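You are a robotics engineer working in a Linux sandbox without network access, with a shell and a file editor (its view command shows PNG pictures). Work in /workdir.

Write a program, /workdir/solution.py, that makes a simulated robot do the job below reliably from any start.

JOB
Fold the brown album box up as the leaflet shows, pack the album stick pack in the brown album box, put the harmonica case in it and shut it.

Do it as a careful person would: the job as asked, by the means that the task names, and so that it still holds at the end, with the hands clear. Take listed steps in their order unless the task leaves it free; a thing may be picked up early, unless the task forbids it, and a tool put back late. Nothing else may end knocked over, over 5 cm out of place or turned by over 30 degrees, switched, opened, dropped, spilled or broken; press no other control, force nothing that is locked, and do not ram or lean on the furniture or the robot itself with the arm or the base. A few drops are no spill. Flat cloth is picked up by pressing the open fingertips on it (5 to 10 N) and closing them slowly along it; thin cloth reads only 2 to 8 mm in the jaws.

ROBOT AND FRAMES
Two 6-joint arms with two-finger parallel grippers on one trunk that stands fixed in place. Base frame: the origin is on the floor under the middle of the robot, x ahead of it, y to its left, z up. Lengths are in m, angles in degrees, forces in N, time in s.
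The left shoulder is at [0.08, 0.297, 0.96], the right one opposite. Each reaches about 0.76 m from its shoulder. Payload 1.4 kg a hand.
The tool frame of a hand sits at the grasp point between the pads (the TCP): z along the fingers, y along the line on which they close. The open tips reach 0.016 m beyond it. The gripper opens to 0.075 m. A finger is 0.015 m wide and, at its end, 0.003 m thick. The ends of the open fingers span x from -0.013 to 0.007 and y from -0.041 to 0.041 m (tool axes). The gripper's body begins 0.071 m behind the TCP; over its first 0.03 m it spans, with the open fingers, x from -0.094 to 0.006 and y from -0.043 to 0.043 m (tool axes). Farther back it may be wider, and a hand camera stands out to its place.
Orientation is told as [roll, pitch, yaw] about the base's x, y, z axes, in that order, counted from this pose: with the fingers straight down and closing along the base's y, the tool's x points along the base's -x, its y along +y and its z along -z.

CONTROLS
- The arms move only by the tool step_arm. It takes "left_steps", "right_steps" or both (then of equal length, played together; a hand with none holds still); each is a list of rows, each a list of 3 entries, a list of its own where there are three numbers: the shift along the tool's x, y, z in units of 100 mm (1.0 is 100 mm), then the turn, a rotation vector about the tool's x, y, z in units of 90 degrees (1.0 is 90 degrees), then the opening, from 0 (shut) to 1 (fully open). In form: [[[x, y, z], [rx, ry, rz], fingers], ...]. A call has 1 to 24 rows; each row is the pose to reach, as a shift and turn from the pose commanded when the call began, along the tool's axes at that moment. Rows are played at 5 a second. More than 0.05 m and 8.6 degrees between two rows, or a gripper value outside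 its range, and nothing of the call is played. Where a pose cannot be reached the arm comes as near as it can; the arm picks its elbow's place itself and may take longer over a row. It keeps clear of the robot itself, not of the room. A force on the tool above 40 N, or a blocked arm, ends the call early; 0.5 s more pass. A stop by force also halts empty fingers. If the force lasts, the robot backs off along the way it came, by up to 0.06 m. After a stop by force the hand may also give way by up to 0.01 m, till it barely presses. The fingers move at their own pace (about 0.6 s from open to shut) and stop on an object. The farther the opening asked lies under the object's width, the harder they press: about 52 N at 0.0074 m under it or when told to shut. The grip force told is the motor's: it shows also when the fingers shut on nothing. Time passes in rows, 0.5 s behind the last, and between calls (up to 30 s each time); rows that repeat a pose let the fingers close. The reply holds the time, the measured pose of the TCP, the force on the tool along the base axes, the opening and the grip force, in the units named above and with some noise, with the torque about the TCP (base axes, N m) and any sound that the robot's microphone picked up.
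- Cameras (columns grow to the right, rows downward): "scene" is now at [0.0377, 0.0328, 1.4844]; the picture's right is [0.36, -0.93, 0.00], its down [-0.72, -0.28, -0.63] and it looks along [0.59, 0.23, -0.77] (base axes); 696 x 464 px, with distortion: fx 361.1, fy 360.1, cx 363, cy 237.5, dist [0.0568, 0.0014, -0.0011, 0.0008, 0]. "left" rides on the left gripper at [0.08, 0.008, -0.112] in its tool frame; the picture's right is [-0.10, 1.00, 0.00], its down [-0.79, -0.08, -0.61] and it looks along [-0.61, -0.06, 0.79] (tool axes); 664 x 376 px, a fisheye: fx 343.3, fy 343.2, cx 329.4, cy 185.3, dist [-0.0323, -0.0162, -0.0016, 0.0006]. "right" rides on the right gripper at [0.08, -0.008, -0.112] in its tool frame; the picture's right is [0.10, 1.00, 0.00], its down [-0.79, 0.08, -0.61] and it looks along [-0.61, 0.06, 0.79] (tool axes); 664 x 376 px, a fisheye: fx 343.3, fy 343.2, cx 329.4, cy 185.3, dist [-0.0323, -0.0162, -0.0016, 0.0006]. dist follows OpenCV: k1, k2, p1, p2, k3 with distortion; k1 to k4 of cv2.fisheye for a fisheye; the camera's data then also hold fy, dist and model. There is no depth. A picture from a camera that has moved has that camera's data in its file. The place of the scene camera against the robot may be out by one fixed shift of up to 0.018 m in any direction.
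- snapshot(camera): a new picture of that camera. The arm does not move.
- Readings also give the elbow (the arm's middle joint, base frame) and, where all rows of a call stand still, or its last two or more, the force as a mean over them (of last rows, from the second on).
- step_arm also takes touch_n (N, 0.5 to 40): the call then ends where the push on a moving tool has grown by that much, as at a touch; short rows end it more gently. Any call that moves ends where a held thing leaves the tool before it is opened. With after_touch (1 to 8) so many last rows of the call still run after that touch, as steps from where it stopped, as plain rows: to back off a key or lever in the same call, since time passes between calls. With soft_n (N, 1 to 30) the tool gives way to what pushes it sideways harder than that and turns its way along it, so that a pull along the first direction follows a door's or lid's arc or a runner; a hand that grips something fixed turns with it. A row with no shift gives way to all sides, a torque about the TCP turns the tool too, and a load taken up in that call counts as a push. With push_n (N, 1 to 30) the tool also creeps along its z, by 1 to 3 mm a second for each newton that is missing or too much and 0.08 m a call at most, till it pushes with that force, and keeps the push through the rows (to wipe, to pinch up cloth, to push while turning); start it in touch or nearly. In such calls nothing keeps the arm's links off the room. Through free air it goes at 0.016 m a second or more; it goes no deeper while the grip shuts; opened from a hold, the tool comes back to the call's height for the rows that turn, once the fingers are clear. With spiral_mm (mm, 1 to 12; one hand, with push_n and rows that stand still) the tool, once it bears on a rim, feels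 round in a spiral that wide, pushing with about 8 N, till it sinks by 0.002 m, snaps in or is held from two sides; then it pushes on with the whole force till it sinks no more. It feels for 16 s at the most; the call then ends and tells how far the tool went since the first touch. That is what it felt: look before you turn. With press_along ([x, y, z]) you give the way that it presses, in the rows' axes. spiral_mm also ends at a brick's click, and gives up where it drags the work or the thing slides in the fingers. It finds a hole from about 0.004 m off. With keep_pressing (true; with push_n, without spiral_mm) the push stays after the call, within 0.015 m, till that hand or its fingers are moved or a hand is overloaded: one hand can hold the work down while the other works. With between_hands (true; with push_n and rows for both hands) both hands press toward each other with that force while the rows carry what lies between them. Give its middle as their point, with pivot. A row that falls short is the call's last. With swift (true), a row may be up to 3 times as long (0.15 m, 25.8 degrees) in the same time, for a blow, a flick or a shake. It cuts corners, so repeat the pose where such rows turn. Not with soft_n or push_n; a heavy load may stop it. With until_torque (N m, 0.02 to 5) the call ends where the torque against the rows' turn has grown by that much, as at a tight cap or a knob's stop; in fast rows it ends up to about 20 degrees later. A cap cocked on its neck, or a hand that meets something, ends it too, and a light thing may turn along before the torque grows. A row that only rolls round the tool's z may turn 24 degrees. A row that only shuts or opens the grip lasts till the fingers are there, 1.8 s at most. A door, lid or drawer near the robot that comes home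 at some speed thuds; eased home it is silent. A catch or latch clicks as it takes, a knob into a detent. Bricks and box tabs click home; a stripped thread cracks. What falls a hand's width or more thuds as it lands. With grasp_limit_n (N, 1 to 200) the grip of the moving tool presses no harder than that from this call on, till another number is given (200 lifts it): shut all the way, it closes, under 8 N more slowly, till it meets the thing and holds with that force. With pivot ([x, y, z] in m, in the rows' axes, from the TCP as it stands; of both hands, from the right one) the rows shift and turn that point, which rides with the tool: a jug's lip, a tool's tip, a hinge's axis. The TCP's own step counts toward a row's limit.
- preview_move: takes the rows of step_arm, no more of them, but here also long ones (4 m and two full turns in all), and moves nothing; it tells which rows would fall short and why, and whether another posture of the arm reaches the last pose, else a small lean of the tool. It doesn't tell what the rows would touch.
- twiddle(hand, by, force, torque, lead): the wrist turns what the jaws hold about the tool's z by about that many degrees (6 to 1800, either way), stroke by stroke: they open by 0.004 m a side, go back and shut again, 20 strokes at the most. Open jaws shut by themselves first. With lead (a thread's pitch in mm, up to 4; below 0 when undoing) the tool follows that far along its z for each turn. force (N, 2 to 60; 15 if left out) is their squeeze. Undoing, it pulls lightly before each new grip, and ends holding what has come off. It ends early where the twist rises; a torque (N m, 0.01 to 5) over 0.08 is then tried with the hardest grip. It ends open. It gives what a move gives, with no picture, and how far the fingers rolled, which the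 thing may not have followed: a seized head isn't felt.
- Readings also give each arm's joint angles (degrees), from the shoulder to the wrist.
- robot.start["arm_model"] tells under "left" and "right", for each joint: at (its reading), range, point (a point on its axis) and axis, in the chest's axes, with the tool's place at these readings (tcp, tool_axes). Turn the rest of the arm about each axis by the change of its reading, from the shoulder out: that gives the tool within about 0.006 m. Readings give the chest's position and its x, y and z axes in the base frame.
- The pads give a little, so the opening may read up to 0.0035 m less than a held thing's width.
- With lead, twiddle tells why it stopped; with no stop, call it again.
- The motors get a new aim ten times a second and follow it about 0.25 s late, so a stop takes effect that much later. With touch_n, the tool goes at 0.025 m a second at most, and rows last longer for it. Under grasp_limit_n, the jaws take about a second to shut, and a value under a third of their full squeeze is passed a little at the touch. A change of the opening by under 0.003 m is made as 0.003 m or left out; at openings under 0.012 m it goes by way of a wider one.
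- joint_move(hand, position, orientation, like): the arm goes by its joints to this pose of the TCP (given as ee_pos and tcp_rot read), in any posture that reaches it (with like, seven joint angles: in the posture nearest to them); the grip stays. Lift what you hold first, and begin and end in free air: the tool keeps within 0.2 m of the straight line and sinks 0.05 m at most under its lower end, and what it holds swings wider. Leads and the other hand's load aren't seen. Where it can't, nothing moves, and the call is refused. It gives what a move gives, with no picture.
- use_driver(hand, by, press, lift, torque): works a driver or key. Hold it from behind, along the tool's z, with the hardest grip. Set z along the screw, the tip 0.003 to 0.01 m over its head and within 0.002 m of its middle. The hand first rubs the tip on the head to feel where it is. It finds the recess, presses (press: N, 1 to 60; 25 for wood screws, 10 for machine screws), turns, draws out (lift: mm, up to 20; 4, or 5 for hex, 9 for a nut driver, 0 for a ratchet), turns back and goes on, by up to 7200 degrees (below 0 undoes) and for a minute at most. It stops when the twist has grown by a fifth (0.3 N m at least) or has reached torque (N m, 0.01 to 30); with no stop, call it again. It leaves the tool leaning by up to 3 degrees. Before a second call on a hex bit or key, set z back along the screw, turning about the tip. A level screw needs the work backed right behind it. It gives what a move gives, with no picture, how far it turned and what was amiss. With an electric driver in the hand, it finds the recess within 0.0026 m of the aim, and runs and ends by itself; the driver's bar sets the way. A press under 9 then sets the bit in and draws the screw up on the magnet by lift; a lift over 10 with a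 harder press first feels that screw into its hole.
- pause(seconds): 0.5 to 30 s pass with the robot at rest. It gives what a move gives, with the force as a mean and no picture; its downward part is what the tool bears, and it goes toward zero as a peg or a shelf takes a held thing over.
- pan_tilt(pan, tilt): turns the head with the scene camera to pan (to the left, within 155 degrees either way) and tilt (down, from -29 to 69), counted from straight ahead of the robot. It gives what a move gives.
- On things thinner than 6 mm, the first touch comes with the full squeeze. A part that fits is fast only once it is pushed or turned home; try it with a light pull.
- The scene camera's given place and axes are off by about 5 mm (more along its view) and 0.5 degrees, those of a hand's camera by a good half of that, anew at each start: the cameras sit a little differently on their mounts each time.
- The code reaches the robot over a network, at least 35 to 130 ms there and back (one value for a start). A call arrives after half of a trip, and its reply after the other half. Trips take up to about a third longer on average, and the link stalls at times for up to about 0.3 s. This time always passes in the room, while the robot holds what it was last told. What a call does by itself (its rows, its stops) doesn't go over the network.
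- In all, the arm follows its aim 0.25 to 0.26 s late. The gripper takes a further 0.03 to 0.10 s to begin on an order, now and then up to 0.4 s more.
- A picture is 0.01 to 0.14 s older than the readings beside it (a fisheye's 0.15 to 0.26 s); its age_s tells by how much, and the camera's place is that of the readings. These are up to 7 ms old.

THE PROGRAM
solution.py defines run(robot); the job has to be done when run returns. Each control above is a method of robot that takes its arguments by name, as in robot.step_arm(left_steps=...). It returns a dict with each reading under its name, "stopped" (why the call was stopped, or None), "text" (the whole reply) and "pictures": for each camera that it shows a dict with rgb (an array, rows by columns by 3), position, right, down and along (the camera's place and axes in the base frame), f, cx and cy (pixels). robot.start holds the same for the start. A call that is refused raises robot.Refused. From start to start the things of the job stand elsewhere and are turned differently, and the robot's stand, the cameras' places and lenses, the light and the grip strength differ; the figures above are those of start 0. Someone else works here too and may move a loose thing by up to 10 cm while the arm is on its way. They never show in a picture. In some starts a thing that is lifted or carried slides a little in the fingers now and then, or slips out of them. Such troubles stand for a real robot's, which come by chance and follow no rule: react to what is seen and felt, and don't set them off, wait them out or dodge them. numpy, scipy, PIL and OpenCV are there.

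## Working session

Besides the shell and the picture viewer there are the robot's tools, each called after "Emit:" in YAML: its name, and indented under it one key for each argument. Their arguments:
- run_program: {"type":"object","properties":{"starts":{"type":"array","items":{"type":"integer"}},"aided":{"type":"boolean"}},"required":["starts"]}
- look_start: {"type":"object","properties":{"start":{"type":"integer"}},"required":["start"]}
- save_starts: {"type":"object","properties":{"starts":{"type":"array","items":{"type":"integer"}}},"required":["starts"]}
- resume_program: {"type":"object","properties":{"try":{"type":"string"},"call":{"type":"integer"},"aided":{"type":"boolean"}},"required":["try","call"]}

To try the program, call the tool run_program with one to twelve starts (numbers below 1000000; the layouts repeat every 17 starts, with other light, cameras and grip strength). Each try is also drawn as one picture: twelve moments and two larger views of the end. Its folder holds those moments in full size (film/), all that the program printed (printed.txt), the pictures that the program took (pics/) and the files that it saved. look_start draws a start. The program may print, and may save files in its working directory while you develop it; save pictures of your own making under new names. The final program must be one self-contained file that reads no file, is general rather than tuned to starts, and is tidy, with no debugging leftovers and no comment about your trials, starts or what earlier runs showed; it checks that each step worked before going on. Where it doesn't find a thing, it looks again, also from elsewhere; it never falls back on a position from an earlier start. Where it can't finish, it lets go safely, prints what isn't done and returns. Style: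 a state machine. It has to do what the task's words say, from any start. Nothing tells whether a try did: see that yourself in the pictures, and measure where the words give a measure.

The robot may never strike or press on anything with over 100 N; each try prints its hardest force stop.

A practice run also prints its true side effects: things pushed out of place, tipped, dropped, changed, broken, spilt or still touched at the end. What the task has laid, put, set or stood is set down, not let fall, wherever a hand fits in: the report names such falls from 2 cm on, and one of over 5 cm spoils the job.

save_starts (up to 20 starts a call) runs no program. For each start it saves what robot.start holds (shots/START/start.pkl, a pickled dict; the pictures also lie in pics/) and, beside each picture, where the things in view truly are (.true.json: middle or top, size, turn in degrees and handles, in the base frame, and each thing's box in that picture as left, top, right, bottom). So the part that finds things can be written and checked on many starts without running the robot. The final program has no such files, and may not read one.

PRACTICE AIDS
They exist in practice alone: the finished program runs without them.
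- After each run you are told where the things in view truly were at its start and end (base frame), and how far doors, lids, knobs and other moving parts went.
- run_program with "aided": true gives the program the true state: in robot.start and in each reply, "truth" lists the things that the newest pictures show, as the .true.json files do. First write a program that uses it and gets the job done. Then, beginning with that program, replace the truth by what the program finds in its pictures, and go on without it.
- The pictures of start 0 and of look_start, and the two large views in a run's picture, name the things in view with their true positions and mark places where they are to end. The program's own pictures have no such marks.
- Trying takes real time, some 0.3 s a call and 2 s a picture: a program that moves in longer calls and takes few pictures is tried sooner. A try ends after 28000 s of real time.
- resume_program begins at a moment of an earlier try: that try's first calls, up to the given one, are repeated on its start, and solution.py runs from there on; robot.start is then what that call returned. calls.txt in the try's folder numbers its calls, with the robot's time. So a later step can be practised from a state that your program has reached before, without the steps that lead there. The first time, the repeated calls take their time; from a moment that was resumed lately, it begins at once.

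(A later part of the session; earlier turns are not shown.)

```bash
cd /workdir/dev; N=100 ./last | cut -c1-170 | sed 's/ g3[0-9]//; s/ A([-0-9,]*) \(th-[0-9]*\) w0/ \1/' | tail -n +10
```

```text
477 snapshot back=2.1 flap=53.8 lid=-0.7
477 LOOK l ok 0.85 dbox[-11.8   0.3  -0. ] beR=92/88
478 travel L w0 back=2.1 flap=53.8 lid=-0.7
479 lid R (9,-83,68) w0 flap=53.8 lid=-0.7
480 lid R (4,-78,52) w0 flap=53.8 lid=-0.7
481 lift L B(235,9) th-50 flap=53.8 lid=-0.7
482 snapshot flap=53.8 lid=-0.7
483 lift L B(198,0) th-50 back=3.9 flap=74.8 lid=-0.1
484 snapshot back=3.9 flap=74.8 lid=-0.1
485 lift L B(196,12) th-50 back=6.6 flap=72.2 lid=0.8
486 snapshot back=6.6 flap=72.2 lid=0.8
487 lift L B(115,154) th-50 back=44.7 flap=53.9 lid=13.3
488 snapshot back=44.7 flap=53.9 lid=13.3
489 lift L B(60,25) th-51 back=35.8 lid=21.8
490 snapshot back=35.8 lid=21.8
491 sweep L B(-2,64) th-42 back=90.5 beR=90 lid=20.4
492 snapshot back=90.5 lid=20.4
493 sweep L B(-16,121) th-41 back=87.2 flap=53.0 lid=19.8
494 snapshot back=87.2 flap=53.0 lid=19.8
495 sweep L B(-32,116) th-41 back=90.5 flap=53.0 lid=26.7
496 snapshot back=90.5 flap=53.0 lid=26.7
497 sweep L B(-36,104) th-41 back=90.5 flap=53.0 lid=35.6
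498 snapshot back=90.5 flap=53.0 lid=35.6
499 sweep L B(-45,94) th-42 back=90.5 flap=53.0 lid=46.2
500 snapshot back=90.5 flap=53.0 lid=46.2
501 sweep L B(-35,87) A(22,38) th-41 w75 back=90.5 flap=52.8 lid=44.8
502 snapshot back=90.5 flap=52.8 lid=44.8
503 settle L B(-37,80) A(13,38) th-39 w65 back=90.5 flap=52.7 lid=52.7
504 settle L B(-41,74) A(10,33) th-39 w65 back=90.5 flap=52.7 lid=60.4
505 settle L B(-42,75) A(10,36) th-37 w65 back=90.5 flap=52.7 lid=60.5
506 settle L B(-36,77) A(9,42) th-38 w57 back=90.5 flap=52.7 lid=55.1
507 lid R (7,-157,104) w0 back=90.5 flap=52.7 lid=54.7
== tuck 0 call 507 t=1035 back=90 beL=91 beR=90 flap=53 front=89 feL=90 feR=90 inner=93 lid=55 sL=90 sR=89 top=86 wL=94 wR=93
508 snapshot back=90.5 flap=52.7 lid=54.7
508 LOOK r ok 0.77 dbox[-12.1  -0.4   0.5] back=88/90 lid=58/55 flap=51/53 sR=93/89
509 tuck L (-5,70,65) w49 back=90.4 flap=52.7 lid=53.3
510 tuck L (-6,69,64) w49 back=90.5 flap=52.7 lid=54.6
511 bend R B(-13,137) th-45 back=90.5 flap=52.7 lid=54.7
512 bend R B(0,112) th-45 back=90.5 flap=57.7 lid=59.7
513 lead L (-4,66,65) w49 R B(-2,98) th-45 back=90.5 flap=70.1 lid=62.1
514 lead L (-4,65,65) w49 R B(-7,90) th-45 back=90.5 flap=85.6 lid=62.7 box(472,55,30)
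515 lead L (-7,58,67) w49 R B(-28,78) th-46 back=89.9 flap=54.7 lid=49.3 box(476,48,30)
516 lead L (-5,59,67) w49 R B(-15,77) th-47 back=89.9 flap=54.5 lid=48.9
517 snapshot back=89.9 flap=54.5 lid=48.9
517 LOOK r ok 0.76 dbox[-8.3 -3.   0.4] back=83/90 lid=57/49 beR=87/90 flap=82/54 sR=93/89
518 lead L (-6,72,67) w49 R B(-15,76) th-47 back=88.6 flap=54.5 lid=48.9
519 lead L (-5,73,65) w49 R B(-16,72) th-47 back=88.0 flap=54.5 lid=49.6
520 lead L (-5,74,63) w49 R B(-15,60) th-47 back=87.7 flap=54.4 lid=50.7
521 lead L (-5,74,62) w49 R B(-16,52) th-47 back=87.6 flap=54.4 lid=51.7
522 withdraw L (-7,72,53) w46 g2 back=86.8 flap=54.2 lid=68.1
523 withdraw L (-7,72,54) w44 back=86.1 flap=53.1 lid=69.2
524 withdraw L (-5,77,48) w44 g3 R B(11,57) th-46 back=86.0 flap=49.0 lid=79.4
525 withdraw R B(72,97) th-45 back=86.3 flap=49.0 lid=81.7
526 snapshot back=86.3 flap=49.0 lid=81.8
526 LOOK r ok 0.76 dbox[-9.6  0.2  0.6] lid=80/82 flap=39/49 sR=93/89
527 tuck L (-5,85,42) w47 back=86.9 flap=48.9 lid=86.8 box(471,53,30)
528 tuck L (-5,86,46) w47 back=86.3 flap=48.9 lid=80.8
529 tuck L (-6,87,51) w50 back=87.0 flap=48.9 lid=71.7
== tuck 1 call 529 t=1059 
530 snapshot back=87.0 flap=48.9 lid=71.6
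530 LOOK r ok 0.59 dbox[-9.8  0.7  0.4] back=85/87 lid=74/72 flap=46/49 wR=95/93 sR=93/89
531 tuck L (-7,72,54) w50 back=86.2 flap=48.9 lid=67.7 box(473,47,31)
532 tuck L (-7,71,56) w50 back=85.5 flap=48.9 lid=65.7
533 bend R B(-15,140) th-45 back=85.5 flap=48.9 lid=65.7
534 bend R B(-2,112) th-45 back=84.2 flap=49.0 lid=69.0
535 lead L (-6,63,62) w50 R B(-1,97) th-45 back=84.9 flap=60.5 lid=72.2 box(474,45,31)
536 lead L (-7,62,61) w50 R B(-3,88) th-45 back=85.1 flap=72.2 lid=73.5
537 lead L (-7,64,61) w50 R B(-9,78) th-45 back=85.9 flap=86.4 lid=78.6 box(472,48,30)
538 lead L (-6,66,61) w50 R B(-11,74) th-45 back=85.9 flap=86.3 lid=78.6 box(471,50,30)
539 snapshot back=85.9 flap=86.3 lid=78.6
539 LOOK r ok 0.87 dbox[-14.4   2.5  -0.2] wL=95/93 lid=77/79 flap=80/86 wR=95/92 sR=93/89
540 lead L (-2,67,61) w50 R B(-13,80) th-45 back=85.9 flap=83.4 lid=78.7
541 lead L (-2,67,61) w50 R B(-13,78) th-44 back=86.0 flap=81.4 lid=78.9
542 lead L (-2,67,61) w50 R B(-13,77) th-45 back=86.0 flap=81.3 lid=78.9
543 lead L (-1,68,61) w50 R B(-14,75) th-47 back=85.9 flap=81.3 lid=78.9 box(472,53,30)
544 withdraw L (3,69,52) w47 back=86.0 flap=80.4 lid=79.0
545 withdraw L (2,69,52) w45 g7 back=86.0 flap=80.3 lid=79.0
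546 withdraw L (1,69,47) w44 R B(11,66) th-46 back=88.5 flap=50.5 lid=85.5 box(470,54,30)
547 withdraw R B(75,100) th-45 back=88.6 flap=50.5 lid=85.4
548 snapshot back=88.6 flap=50.5 lid=85.4
548 LOOK r ok 0.97 dbox[-12.   -2.7   0.4] wL=95/93 lid=85/85 beR=87/90 flap=56/50 wR=95/92 sR=92/89
549 tuck L (1,68,46) w48 back=90.0 flap=49.2 lid=84.2
550 tuck L (1,69,50) w48 back=88.8 flap=49.2 lid=78.3
551 tuck L (-0,68,53) w48 back=88.9 flap=49.2 lid=72.9
== tuck 2 call 551 t=1082 
552 snapshot back=88.9 flap=49.2 lid=72.8
552 LOOK r ok 0.73 dbox[-11.2  -0.5  -0.5] wL=95/93 lid=74/73 beR=88/90 flap=50/49 wR=95/92 sR=91/89
553 tuck L (-6,70,60) w48 back=84.9 flap=49.2 lid=67.8 box(469,51,30)
554 tuck L (-6,68,62) w48 back=84.2 flap=49.2 lid=66.6
555 bend R B(-12,139) th-45 back=84.1 flap=49.2 lid=66.4
556 bend R B(1,109) th-45 back=84.2 flap=50.3 lid=68.8 box(470,49,30)
557 lead L (-8,65,67) w48 R B(-2,96) th-44 back=84.4 flap=69.6 lid=69.6 box(470,46,31)
```

```bash
cd /workdir/dev; cat > e1.py <<'EOF'
from ed import *
cut('55_strokes.py','    def astride(self, total','    def entry(self, back, lid):','''    def astride(self, total, inward=1, press=3):
        """One finger bears on the lid, and the other backs the back wall."""
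        return self.tip((-self.reach, self.lid_height(total) + self.proud), -45,
                        min((self.reach + 2) / cos(45) - 3, WIDE), inward=inward, press=press)

''')
edit('55_strokes.py',('return [self.astride(self.AJAR), self.astride(180)]','return [self.astride(self.AJAR)] * 2'),
('self.reach, self.proud = 50, 0','self.reach, self.proud = 48, 0'),
('np.interp(total, (70, 100), (-50, -40))','np.interp(total, (70, 100), (-50, -45))'),
('self.tip((-42, 94), -40, WIDE, inward=1.5, press=2)','self.tip((-44, 92), -45, WIDE, inward=3, press=2)'),
('{arm: self.astride(total)}, 0.012','{arm: self.astride(total, 2.5)}, 0.012'),
('self.reach, arm.lead = np.clip(-out, 38, 58)','self.reach, arm.lead = np.clip(-out, 36, 53)'))
cut('55_strokes.py','    def give_up(self, arm):',None,'''    def bear(self, arm, total):
        """Notes where the finger is on a lid that is seen to stand at this angle."""
        out, up = self.measure(arm, -arm.width * 500 - 3)
        self.reach = np.clip(-out, 36, 53)
        self.proud = np.clip(up - self.lid_height(total), -8, 8)

    def leave(self, arm):
        arm.lead = np.zeros(3)
        arm.glide(*[self.tip(place, -45, WIDE) for place in ((5 - self.reach, 88), (-15, 105), (30, 110), (90, 110))],
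                  speed=0.05)


class Tucker(Straddle):
    """Holds the box down while the lid comes over; then one finger leads the flap in, and the other the lid down."""

    WAYS = Closer.WAYS
    GAP = 40

    def __init__(self, frames, flip, lean):
        super().__init__(frames, "front", 0, flip, lean)

    @property
    def outline(self):
        return [self.aside(), self.hold(40), self.hold(press=14)] + self.duet

    @property
    def duet(self):
        return [self.tip((-10, 138)), self.tip((-15, 53)), self.tip((10, 27), press=7)][1:]

    def tip(self, place, **loads):
        return self.pose(place, self.GAP / 2, -35, self.GAP, **loads)

    def hold(self, up=0, press=0):
        return self.pose((-2, 50 + up), 0, -40, 0, press=press, inward=press / 4)

    def aside(self):
        return self.pose((70, 100), 0, -45, self.GAP)

    @staticmethod
    def on_flap(back, total, flap):
        """A place on the flap's outer face, near its edge."""
        out, up = polar(48.9, back) + polar(153.1, total) + polar(31, total + flap) + polar(THICK / 2, total + flap - 90)
        return np.array([-out - 2 * HALF_Y, up])

    def lead(self, arm, closer, stations):
        """Goes through these places with these pushes, which the other hand meets behind the back wall."""
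        for place, inward in stations:
            goal = self.tip(place, inward=inward, press=1.5)
            backing = closer.goal.but(at=closer.goal.at - closer.lead, push=self.out * inward)
            arm.rig.move({arm: [goal], closer: [backing]}, speed=0.05)
            arm.catch_up(goal, 0.012)

    def bend(self, arm, closer, back, total, flap):
        above = self.on_flap(back, total - 8, flap)
        arm.glide(self.tip(above + (40, 5)), self.tip(above))
        arm.glide(self.tip(self.on_flap(back, total + 1, flap + 5), press=1), speed=0.04)
        self.lead(arm, closer, (((-4, 100), 1), ((-6, 91), 2.5), ((-12, 83), 3.5), ((-13, 81), 3.5)))

    def lower(self, arm, closer):
        self.lead(arm, closer, (((-14, 79), 3.5), ((-15, 72), 3.5), ((-15.5, 63), 3.5), ((-15.5, 54), 3.5)))
        arm.lead = arm.lead * EZ
        self.lead(arm, closer, (((-9, 57), 1), ((11, 57), 0)))

    def press(self, arm):
        arm.glide(self.tip((10, 27), press=7), speed=0.03)
        arm.rig.call("pause", seconds=10)
        arm.lead = np.zeros(3)
        arm.glide(self.tip((10, 34)), self.tip((14, 55)), self.aside(), speed=0.04)
''')
edit('55_strokes.py',('''return [self.aside(), self.hold(40), self.hold(press=14)] + self.duet''','return [self.aside(), self.hold(40), self.hold(press=14), self.tip((-10, 138))] + self.duet'),('[self.tip((-10, 138)), self.tip((-15, 53)), self.tip((10, 27), press=7)][1:]','[self.tip((-15, 53)), self.tip((10, 27), press=7)]'))
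edit('40_arm.py',('''            short = goal.at - arm.here(goal.point).at
            arm.lead = np.clip(arm.lead + 0.7 * unit(short) * max(np.linalg.norm(short) - 0.001, 0), -limit, limit)
''','''            arm.catch_up(goal, limit)
'''),('''    def swing(self, path, width):''','''    def catch_up(self, goal, limit):
        """Aims the farther from now on, the more the hand trails this pose."""
        short = goal.at - self.here(goal.point).at
        self.lead = np.clip(self.lead + 0.7 * unit(short) * max(np.linalg.norm(short) - 0.001, 0), -limit, limit)

    def swing(self, path, width):'''),('Moves each hand to its pose, and aims the farther from then on, the more it trails.','Moves each hand to its pose, and lets it catch up from then on.'))
cut('70_job.py','    def tuck(self, attempt):','    def check(self, attempt):','''    def tuck(self, attempt):
        (closer, reach), (arm, _) = self.cast
        for _ in range(2):
            tucker = self.watch_lid(Closer.AJAR, (30, min(self.angle("flap"), 60), 75))
            lid, (back, fold, flap) = Closer(self.belief.frames(), *reach), self.lid_angles()
            if self.unsure:
                break
            lid.bear(closer, back + fold)
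            for _ in range(2):
                self.rig.follow({closer: lid.astride(lid.AJAR)}, 0.012)
                closer.lead = closer.lead * EZ
            if abs(back + fold - lid.AJAR) < 5:
                break
        if not self.unsure:
            tucker.bend(arm, closer, back, lid.AJAR, flap)
            tucker = self.watch_lid(156, (85, 95, 105))
            tucker.lower(arm, closer)
            tucker.press(arm)
            if not self.is_shut(self.rig.view(arm.hand), ((88, 60, 55),)):
                return "tuck"
        lid.leave(closer)
        self.let_go()
        return "check"

    def is_shut(self, view, other_ways):
        """Whether the lid is down, rather than standing in one of these other ways."""
        self.touched()
        guesses = [dict(back=(back - 12, back, min(back + 12, 91)), lid=(lid - 15, lid, lid + 15), flap=(15, flap, 95))
                   for back, lid, flap in ((89, 85, 87), *other_ways)]
        if not any(best_guess(self.belief, view, guesses, *search) for search in ((0.03, 4), (0.14, 32))):
            raise Trouble("the box is not found as it should be")
        return sum(self.lid_angles()[:2]) > 172

''')
cut('70_job.py','        self.touched()\n        view = self.rig.view("scene")\n        guesses','    def let_go(self):','''        sprung = ((89, 55, 55), (62, 52, 55), (40, 60, 55), (50, 20, 55), (25, 15, 55), (5, 15, 55))
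        return "done" if self.is_shut(self.rig.view("scene"), sprung) else "lid"

''')
edit('70_job.py',('lid.give_up(closer)','lid.leave(closer)'),('tucker.pose((15, 66), 0, -40, 0), tucker.aside())','tucker.pose((15, 66), 0, -40, 0), tucker.pose((45, 85), 0, -45, 0), tucker.aside())'))
EOF
python3 e1.py; cat > x1.py <<'EOF'
OPT['mirror']=False; OPT['fine']=('back','lid','flap'); Job.STATES['tuck']=('x',3); Job.STATES['lid']=('x',1)
EOF
./mk.sh o.py st.py x1.py
```

```text
(no output)
```

Emit:
resume_program:
  try: "064_start0"
  call: 472
  aided: true

```text
start 0: the program ran to its end; ended at 1070 s after 38 calls; force stops 0; side effects: none; picture: runs/070_start0/film.png
truly, at the start (base frame, m): brown album box middle [0.436, 0.229, 0.741], turned 41.0 degrees; album stick pack middle [0.543, -0.026, 0.749], turned 178.0 degrees; brown album box inside top [0.435, 0.23, 0.743], turned 41.0 degrees; harmonica case middle [0.638, 0.041, 0.751], turned -84.0 degrees; brown album box left back ear middle [0.275, 0.23, 0.741], turned to 0.0 degrees (shut 90.0, open 0.0); brown album box back wall middle [0.366, 0.309, 0.741], turned to -0.0 degrees (shut 90.0, open 0.0); brown album box left lid wing middle [0.214, 0.316, 0.741], turned to 0.0 degrees (shut 90.0, open 0.0); brown album box left side middle [0.344, 0.15, 0.741], turned to 0.0 degrees (shut 90.0, open 0.0); brown album box lid middle [0.3, 0.386, 0.741], turned to 0.0 degrees (shut 90.0, open 0.0); brown album box right back ear middle [0.458, 0.388, 0.741], turned to 0.0 degrees (shut 90.0, open 0.0); brown album box lid flap middle [0.237, 0.459, 0.741], turned to 0.0 degrees (shut 90.0, open 0.0); brown album box left front ear middle [0.415, 0.069, 0.741], turned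 to -0.0 degrees (shut 90.0, open 0.0); brown album box right lid wing middle [0.382, 0.461, 0.741], turned to 0.0 degrees (shut 90.0, open 0.0); brown album box front wall middle [0.505, 0.149, 0.741], turned to -0.0 degrees (shut 90.0, open 0.0); brown album box right side middle [0.527, 0.308, 0.741], turned to 0.0 degrees (shut 90.0, open 0.0); brown album box wall top middle [0.524, 0.128, 0.741], turned to -0.0 degrees (shut 90.0, open 0.0)
truly, at the end (base frame, m): brown album box middle [0.474, 0.052, 0.741], turned 30.0 degrees; album stick pack middle [0.438, 0.031, 0.752], turned -60.0 degrees; brown album box inside top [0.473, 0.054, 0.743], turned 30.0 degrees; harmonica case middle [0.504, 0.072, 0.754], turned -60.0 degrees; album box leaflet middle [0.581, 0.472, 0.873], turned -48.0 degrees; brown album box lid flap middle [0.415, 0.153, 0.944], turned to 52.4 degrees (shut 90.0, open 0.0); shirt basket middle [0.103, 0.841, 0.785], turned -135.0 degrees
truly, parts that move: brown album box left back ear turns from 90 (shut) to 0 (open) degrees: 0 at the start, 0 to 90.6 on the way, 90.6 at the end; brown album box back wall turns from 90 (shut) to 0 (open) degrees: -0 at the start, -0 to 90.5 on the way, 48.7 at the end; brown album box left lid wing turns from 90 (shut) to 0 (open) degrees: 0 at the start, 0 to 93.9 on the way, 93.9 at the end; brown album box left side turns from 90 (shut) to 0 (open) degrees: 0 at the start, 0 to 89.8 on the way, 89.7 at the end; brown album box lid turns from 90 (shut) to 0 (open) degrees: 0 at the start, -0.7 to 64.9 on the way, 34.9 at the end; brown album box right back ear turns from 90 (shut) to 0 (open) degrees: 0 at the start, 0 to 90.1 on the way, 90.1 at the end; brown album box lid flap turns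 from 90 (shut) to 0 (open) degrees: 0 at the start, 0 to 73.5 on the way, 52.4 at the end; brown album box left front ear turns from 90 (shut) to 0 (open) degrees: -0 at the start, -0 to 90.1 on the way, 89.6 at the end
Stopped, as it did not come right in several tries. Not done: x; x; make sure that the lid stays shut.
```

```bash
cd /workdir/dev; N=75 ./last | cut -c1-170 | sed 's/ g3[0-9]//; s/ A([-0-9,]*) \(th-[0-9]*\) w0/ \1/' | tail -n +12 | grep -v snapshot
```

```text
478 travel L w0 back=2.1 flap=53.8 lid=-0.7
479 lid R (9,-82,69) w0 g41 flap=53.8 lid=-0.7
480 lid R (4,-77,53) w0 g40 flap=53.8 lid=-0.7
481 lift L B(233,9) th-50 flap=53.8 lid=-0.7
482 lift L B(199,0) th-50 flap=72.9 lid=-0.1
483 lift L B(196,12) th-50 back=6.7 flap=73.5 lid=0.8
484 lift L B(113,154) th-50 back=45.3 flap=53.9 lid=13.2
485 lift L B(58,27) th-51 back=36.4 lid=22.6
486 sweep L B(-1,61) th-46 back=90.5 beR=90 lid=20.2
487 sweep L B(-15,122) th-46 back=87.2 flap=53.0 lid=19.7
488 sweep L B(-33,117) th-46 back=90.5 flap=53.0 lid=27.1
489 sweep L B(-40,106) th-46 back=90.5 flap=53.0 lid=36.0
490 sweep L B(-43,94) th-47 back=90.5 flap=53.0 lid=45.1
491 sweep L B(-42,96) A(8,40) th-48 w75 back=90.5 flap=52.5 lid=43.6
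492 settle L B(-43,85) A(4,35) th-47 w68 back=90.5 flap=52.5 lid=52.4
493 settle L B(-45,79) A(2,30) th-46 w68 back=90.5 flap=52.5 lid=57.9
494 settle L B(-45,79) A(2,30) th-46 w68 back=90.5 flap=52.5 lid=58.3
495 settle L B(-44,72) A(2,26) th-45 w65 back=90.5 flap=52.4 lid=64.4
496 lid R (8,-153,106) w40 back=90.5 flap=52.4 lid=64.9
== tuck 0 call 496 t=1035 back=90 beL=91 beR=90 flap=52 front=89 feL=90 feR=91 inner=93 lid=65 sL=90 sR=89 top=86 wL=94 wR=93
497 LOOK r FAIL 0.55 dbox[-12.8  -1.5  -0.2] lid=60/65 flap=54/52
498 leave L B(92,108) A(145,55) th-45 w75 back=48.7 flap=52.4 lid=34.9 box(474,52,30)
499 let_go L (-7,204,85) w75 back=48.7 flap=52.4 lid=34.9
500 let_go L (-6,203,100) w75 back=48.7 flap=52.4 lid=34.9
501 let_go R (9,-155,111) w60 back=48.7 flap=52.4 lid=34.9
502 let_go R (9,-155,111) w60 back=48.7 flap=52.4 lid=34.9
503 travel L w75 back=48.7
504 travel R w75 flap=52.4 lid=34.9
== check 0 call 504 t=1052 back=49 beL=91 beR=90 flap=52 front=89 feL=90 feR=90 inner=93 lid=35 sL=90 sR=89 top=86 wL=94 wR=93
505 pause flap=52.4 lid=34.9
506 LOOK s ok 0.70 dbox[-12.7  -0.4  -0. ] back=90/49 lid=90/35 flap=50/52 sR=86/89
506 LOOK s ok 0.67 dbox[-23.6  24.9  -0.2] back=95/49 lid=78/35 flap=33/52
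506 LOOK s ok 0.99 dbox[-13.2   0.9  -0.4] back=48/49 lid=36/35 flap=53/52 sR=87/89
506 LOOK s ok 1.00 dbox[-12.8   0.4  -0.2] back=46/49 lid=38/35 flap=52/52 sR=87/89 top=83/86
506 LOOK s ok 0.90 dbox[-13.3   1.6  -0.5] back=50/49 lid=34/35 flap=103/52 front=87/89 sR=87/89 top=83/86
506 LOOK s ok 0.94 dbox[-12.9   0.3  -0.4] back=47/49 lid=35/35 flap=94/52 sR=86/89
506 LOOK s FAIL 0.40 dbox[-14.4   4.1  -0.7] back=5/49 lid=15/35 flap=55/52
507 let_go L (22,533,287) w75 flap=52.4 lid=34.9
508 let_go L (22,533,287) w75 flap=52.4 lid=34.9
509 let_go R (-505,-369,280) w75 flap=52.4 lid=34.9
510 let_go R (-505,-369,280) w75 flap=52.4
END t=1070 back=49 beL=91 beR=90 flap=52 front=89 feL=90 feR=90 inner=93 lid=35 sL=90 sR=89 top=86 wL=94 wR=93
```

```bash
cd /workdir/dev; cat mont.py | head -30; sed -n '/^class View/,/^class Belief/p' src/30_est.py; sed -n '/def fit_card/,$p' src/30_est.py
```

```text
import sys,glob,cv2,numpy as np,os
# usage: mont.py run cols scale name...   (names: 004_left, film/03, or a glob)
if os.path.exists('/tmp/m.png'): os.remove('/tmp/m.png')
run=sorted(glob.glob('/workdir/runs/%s*'%(sys.argv[1] if sys.argv[1]!='-' else '')))[-1]; cols=int(sys.argv[2]); sc=float(sys.argv[3])
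ims=[]
for n in sys.argv[4:]:
    crop=None
    if ':' in n: n,c=n.split(':'); crop=list(map(int,c.split(',')))
    fs=sorted(glob.glob(f'{run}/pics/{n}.png')+glob.glob(f'{run}/{n}.png')+glob.glob(f'{run}/{n}.jpg'))
    for f in fs:
        im=cv2.imread(f)
        if '/pics/' in f and 'scene' not in f: im=cv2.rotate(im,cv2.ROTATE_180)
        if crop: im=im[crop[1]:crop[3],crop[0]:crop[2]]
        im=cv2.resize(im,None,fx=sc,fy=sc,interpolation=cv2.INTER_AREA if sc<1 else cv2.INTER_CUBIC)
        cv2.putText(im,os.path.basename(f)[:-4],(3,14),0,0.5,(0,255,255),1); ims.append(im)
W=max(i.shape[1] for i in ims); rows=[]
for k in range(0,len(ims),cols):
    g=ims[k:k+cols]; H=max(i.shape[0] for i in g); r=np.zeros((H,W*cols,3),np.uint8)
    for j,i in enumerate(g): r[:i.shape[0],j*W:j*W+i.shape[1]]=i
    rows.append(r)
cv2.imwrite('/tmp/m.png',np.vstack(rows))
class View:
    """One picture with the arms' readings at that time."""

    def __init__(self, name, picture, arms):
        self.name, self.picture, self.arms = name, picture, arms
        self.rgb = cv2.GaussianBlur(picture["rgb"].astype(np.float32), (0, 0), 0.7)
        self.chroma = self.rgb / (self.rgb.sum(2, keepdims=True) + 25)
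        red = self.chroma @ (1, 0, -1)
        grey = (abs(red) < 0.12) & (self.rgb.sum(2) > 200)
        grey &= red <= (np.percentile(red[grey], 30) if grey.any() else 0)
        self.neutral = np.median(self.chroma[grey], axis=0) if grey.any() else np.zeros(3)
        self.brown = self.tint((1, 0, -1))      # naught on the table, 0.16 on card
        self.blind = None

    def tint(self, colour):
        return (self.chroma - self.neutral) @ np.array(colour, np.float32)

    @cached_property
    def card(self):
        """One where the picture shows card, minus one where it shows none, naught where the robot is."""
        return np.clip((self.brown - 0.1) / 0.04, -1, 1) * (1 - self.blind)

    @cached_property
    def flutes(self):
        """How much the picture is speckled with small dark holes, as the card's cut edges are."""
        light = cv2.GaussianBlur(np.log(self.picture["rgb"].sum(2, dtype=np.float32) + 40), (0, 0), 0.6)
        holes = cv2.morphologyEx(light, cv2.MORPH_BLACKHAT, cv2.getStructuringElement(cv2.MORPH_ELLIPSE, (7, 7)))
        return cv2.GaussianBlur(holes, (0, 0), 1.3)


# ---------------------------------------------------------------- what is known of the arms, cameras and card

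class Belief:
    def fit_card(self, view, x, reaches):
        """Fits the card's edges to a picture from this state on; gives a state, its covariance and the share that fits."""
        used, cov, share = self.unknowns(view), self.cov, 0.0

        def residual(x):
            return ((self.camera(view, x)[0].project(CARD.points(self.frames(x), which)) - targets) * normals).sum(1)

        for reach in reaches:
            frames, camera = self.frames(x), self.camera(view, x)[0]
            found, expected = [], 0
            for edges, seek, image, least in ((CARD.contours, step_along, view.brown, 0.05),
                                              (CARD.rims, ridge_along, view.flutes, 0.05)):
                which, pixels, normals = edges(frames, camera)
                shift, ok = seek(image, view.blind, pixels, normals, reach, least)
                found.append((which[ok], (pixels + normals * shift[:, None])[ok], normals[ok]))
                expected += (sample(view.blind, pixels) == 0).sum()
            which, targets, normals = (np.concatenate(a) for a in zip(*found))
            if len(which) < 20:
                return self.x, self.cov, 0.0
            x, cov = self.solve(residual, used, x, 0.25 * reach)
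            share = (abs(residual(x)) < 1.2).sum() / expected
        return x, cov, share
```

```bash
cd /workdir/dev; ls *.py | tr '\n' ' '; echo; cat iv.py | head -20; cat vv.py 2>/dev/null | head -40; sed -n '/def admit/,/def fit_card/p' src/30_est.py; sed -n '/def visible/,$p;' src/20_card.py | head -70
```

```text
base0.py base1.py cal1.py cal2.py cal3.py ck.py dbg.py e1.py e2.py e3.py e4.py e5.py e6.py ed.py embed.py f1.py f1t.py f2.py f3.py fing.py geo.py iv.py lay.py lib.py maps.py mock.py mont.py o.py pinch.py r1.py r2.py r3.py r4.py r5.py st.py t.py t_col.py t_col2.py t_col3.py t_col4.py t_item.py t_scan.py tools.py vis.py x1.py x2.py xp.py 
import sys,pickle,numpy as np,cv2
from lib import *
ims=[]
for f in sys.argv[2:]:
    d=pickle.load(open(f'/workdir/runs/{sys.argv[1]}/{f}.pkl','rb')); rgb=cv2.imdecode(d['pic']['rgb'],1); v=View(d['name'],{**d['pic'],'rgb':rgb},d['arms']); im=rgb[:,:,::-1].copy()
    for it in packing_list():
        m=((v.tint(it.colour)>0.13)&(v.blind==0)).astype(np.uint8); cv2.drawContours(im,cv2.findContours(m,cv2.RETR_LIST,cv2.CHAIN_APPROX_NONE)[0],-1,(0,255,0),1)
    ims.append(im)
cv2.imwrite('/tmp/m.png',np.hstack(ims))
    def admit(self, view):
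        """Starts work on a new picture and marks the pixels that the robot covers."""
        self.reset(self.part["jitter"], 0, self.JITTER)
        camera, _ = self.camera(view)
        mask = np.zeros(view.brown.shape, np.uint8)
        for hand, (q, lag, load, width) in view.arms.items():
            p, R = self.true_tool(hand, q, lag, load)
            for hull in hand_hulls(width):
                paint_hull(mask, camera, hull @ R.T + p)
            joints = forward(hand, q)[2]
            limbs = [(joints[0] - EZ * 0.06, joints[1]), (joints[1], joints[2]), (joints[2], joints[3])]
            if hand != view.name:
                limbs += [(joints[3], joints[4]), (joints[4], p + R @ (-0.044, 0, -0.11))]
                paint_hull(mask, camera, np.vstack([CUBE * 0.025 + (0.08, 0, -0.12), (-0.04, 0, -0.14)]) @ R.T + p)
            for a, b in limbs[:2 if hand == view.name else None]:
                paint_hull(mask, camera, np.vstack([a + CUBE * 0.036, b + CUBE * 0.036]))
        low, high = PLATFORM
        for y in np.linspace(low[1], high[1], 9)[:-1]:
            corners = [(x, y + dy, z) for x in (0.0, high[0]) for dy in (0, high[1] / 4) for z in (low[2], high[2])]
            paint_hull(mask, camera, np.array(corners))
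        if camera.fisheye:
            rows, columns = np.indices(mask.shape)
            mask[np.hypot(columns - camera.middle[0], rows - camera.middle[1]) > 335] = 1
        view.blind = cv2.dilate(mask, np.ones((7, 7), np.uint8)).astype(np.float32)

    def solve(self, residual, used, start, scale):
        """Robust iterated update from the present belief; gives the new state and its covariance."""
        x = start.copy()
        for _ in range(3):
            r = residual(x)
            J = np.empty((len(r), len(used)))
            for k, i in enumerate(used):
                y = x.copy()
                y[i] += 0.01
                J[:, k] = (residual(y) - r) / 0.01
            weight = 1 / (1 + (r / scale) ** 2) / max(scale, 0.8) ** 2
            info = J.T @ (J * weight[:, None])
            gain = self.cov[:, used] @ np.linalg.inv(np.eye(len(used)) + info @ self.cov[np.ix_(used, used)])
            x = self.x + gain @ (info @ (x - self.x)[used] - J.T @ (weight * r))
        cov = self.cov - gain @ info @ self.cov[used]
        return x, (cov + cov.T) / 2

    def fit_fingers(self, view):
        """Learns how a hand's camera is mounted from the open fingertips in its picture."""
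        camera, (p, R) = self.camera(view)
        red = view.rgb[..., 0] / 200
        level = np.log(red + 0.05)
        shifts = np.stack(np.meshgrid(*[np.arange(-18, 19.0)] * 2), -1).reshape(-1, 1, 2)
        found = []
        for sign in (1, -1):
            points, along = finger_outline(sign)
            pixels = camera.project(points @ R.T + p)
            normals = unit((camera.project((points + along * 0.01) @ R.T + p) - pixels)[:, ::-1] * (1, -1))
            normals *= np.sign(((pixels - pixels.mean(0)) * normals).sum())
            rise = sample(level, pixels + shifts + normals * 2) - sample(level, pixels + shifts - normals * 2)
            score = np.minimum(rise, 0.6).mean(1)
            if score.max() < 0.45:
                return False
            pixels = pixels + shifts[score.argmax()]
            shift, ok = step_along(red, np.zeros_like(red), pixels, -normals, 3, 0.06)
            found.append((points[ok], (pixels - normals * shift[:, None])[ok], normals[ok]))
        points, targets, normals = (np.vstack(a) for a in zip(*found))

        def residual(x):
            seen, (p, R) = self.camera(view, x)
            return ((seen.project(points @ R.T + p) - targets) * normals).sum(1)

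        x = self.x
        for scale in (10, 2, 1):
            x, cov = self.solve(residual, self.part[view.name][12:], x, scale)
        if np.median(abs(residual(x))) > 0.5:
            return False
        self.x, self.cov = x, cov
        return True

    def unknowns(self, view):
        loose = [i for i in self.part["creases"] if self.cov[i, i] > 0.01]
        return np.concatenate([self.part[view.name], self.part["box"], self.part["jitter"], loose]).astype(int)

    def fit_card(self, view, x, reaches):
```

```bash
cd /workdir/dev; cat > vv.py <<'EOF'
# vv.py scale RUN_start:vNNNN ... : re-runs locate offline and draws the result
import sys,pickle,glob,numpy as np,cv2
from lib import *
import lib
lib.OPT['save']=False
def load_view(spec):
    run,name=spec.split(':'); run=run if '_' in run else run+'_'; d=pickle.load(open(sorted(glob.glob(f'/workdir/runs/{run.replace("_","_start")}{"*" if run.endswith("_") else ""}/{name}.pkl'))[0],'rb'))
    v=View(d['name'],{**d['pic'],'rgb':cv2.imdecode(d['pic']['rgb'],1)},d['arms'])
    b=Belief.__new__(Belief); S=pickle.load(open(sorted(glob.glob('/workdir/shots/*/start.pkl'))[0],'rb')); b.__init__(S); b.x,b.cov,b.mount=d['x'].copy(),d['cov'].copy(),d['mount']; b.admit(v)
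    return b,v,d
if __name__=='__main__':
    ims=[]; sc=float(sys.argv[1])
    for spec in sys.argv[2:]:
        b,v,d=load_view(spec); keep={}
        f0=Belief.fit_card
        def f(self,*a):
            r=f0(self,*a); keep['x']=r[0]; return r
        Belief.fit_card=f; lib.D['T']=d['T']; lib.locate(b,v,d['unsure'],d['span'],d['turn']); Belief.fit_card=f0
        ims.append(overlay(b,v,sc,keep['x']))
    W=max(i.shape[1] for i in ims); cv2.imwrite('/tmp/m.png',np.vstack([np.pad(i,((0,0),(0,W-i.shape[1]),(0,0))) for i in ims]))
EOF
python3 vv.py 1.6 070:v0497 069:v0508
```

```text
0 LOOK r FAIL 0.55 dbox[-12.8  -1.5  -0.2] lid=60/65 flap=54/52
0 LOOK r ok 0.77 dbox[-12.1  -0.4   0.5] back=88/90 lid=58/55 flap=51/53 sR=93/89
```

View /tmp/m.png

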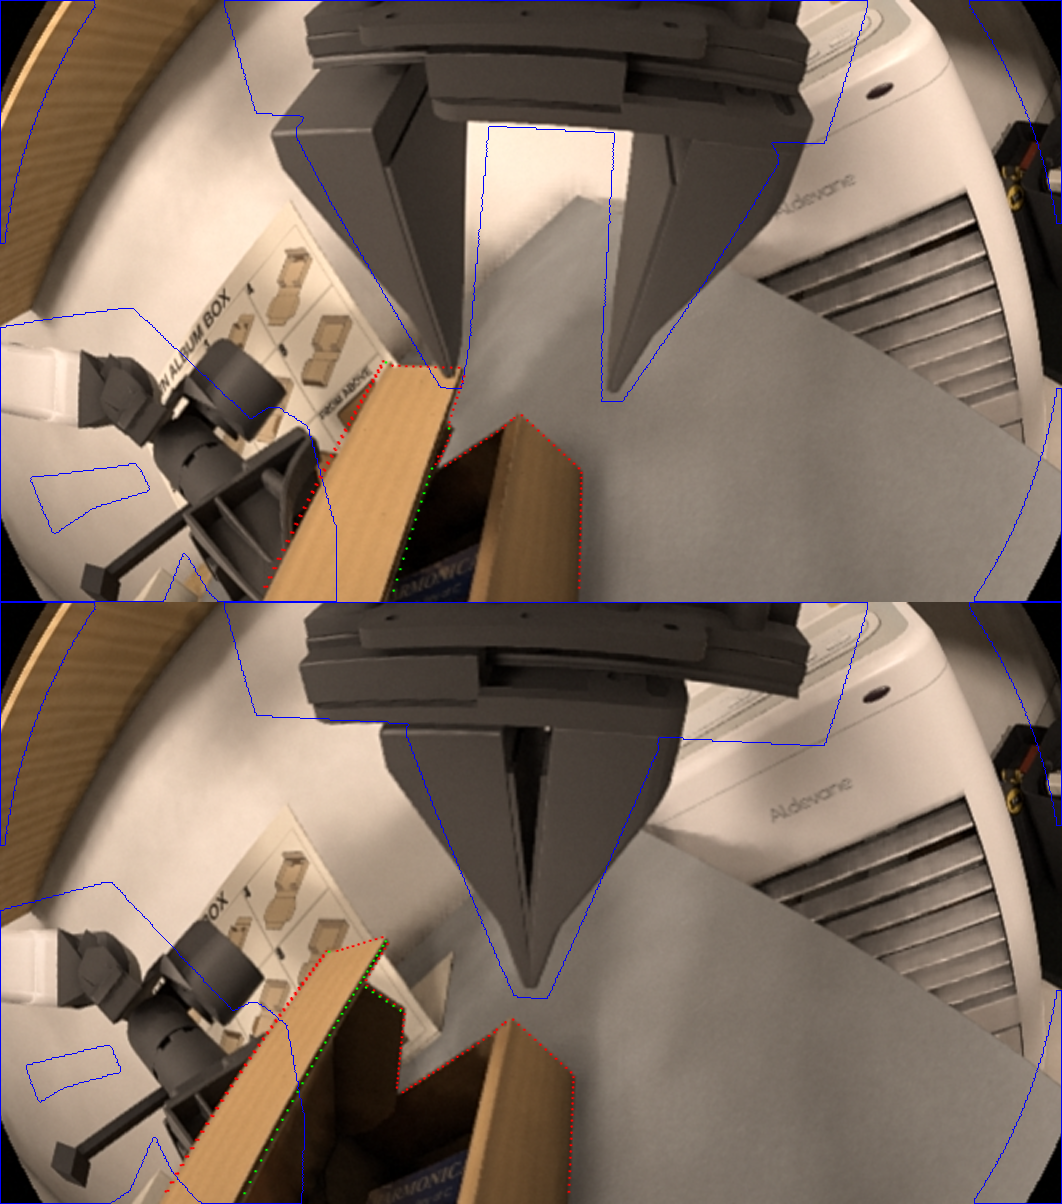

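```bash
cd /workdir/dev; ls; wc -l src/*; cat x1.py; cat o.py
```

```text
base0.py
base1.py
cal1.py
cal2.py
cal3.py
ck.py
dbg.py
e1.py
e2.py
e3.py
e4.py
e5.py
e6.py
ed.py
embed.py
f1.py
f1t.py
f2.py
f3.py
fing.py
fl
geo.py
iv.py
last
lay.py
lg
lib.py
maps.py
mk.sh
mock.py
mockall.sh
mont.py
o.py
old
pinch.py
r1.py
r2.py
r3.py
r4.py
r5.py
scans
src
st.py
t.py
t_col.py
t_col2.py
t_col3.py
t_col4.py
t_item.py
t_scan.py
tools.py
vis.py
vv.py
x1.py
x2.py
xp.py
   170 src/10_geom.py
   147 src/20_card.py
   286 src/30_est.py
   207 src/35_find.py
   207 src/40_arm.py
   224 src/50_strokes.py
   358 src/55_strokes.py
   192 src/60_plan.py
   155 src/65_bench.py
   372 src/70_job.py
  2318 total
OPT['mirror']=False; OPT['fine']=('back','lid','flap'); Job.STATES['tuck']=('x',3); Job.STATES['lid']=('x',1)
OPT.update(mirror=True)
```

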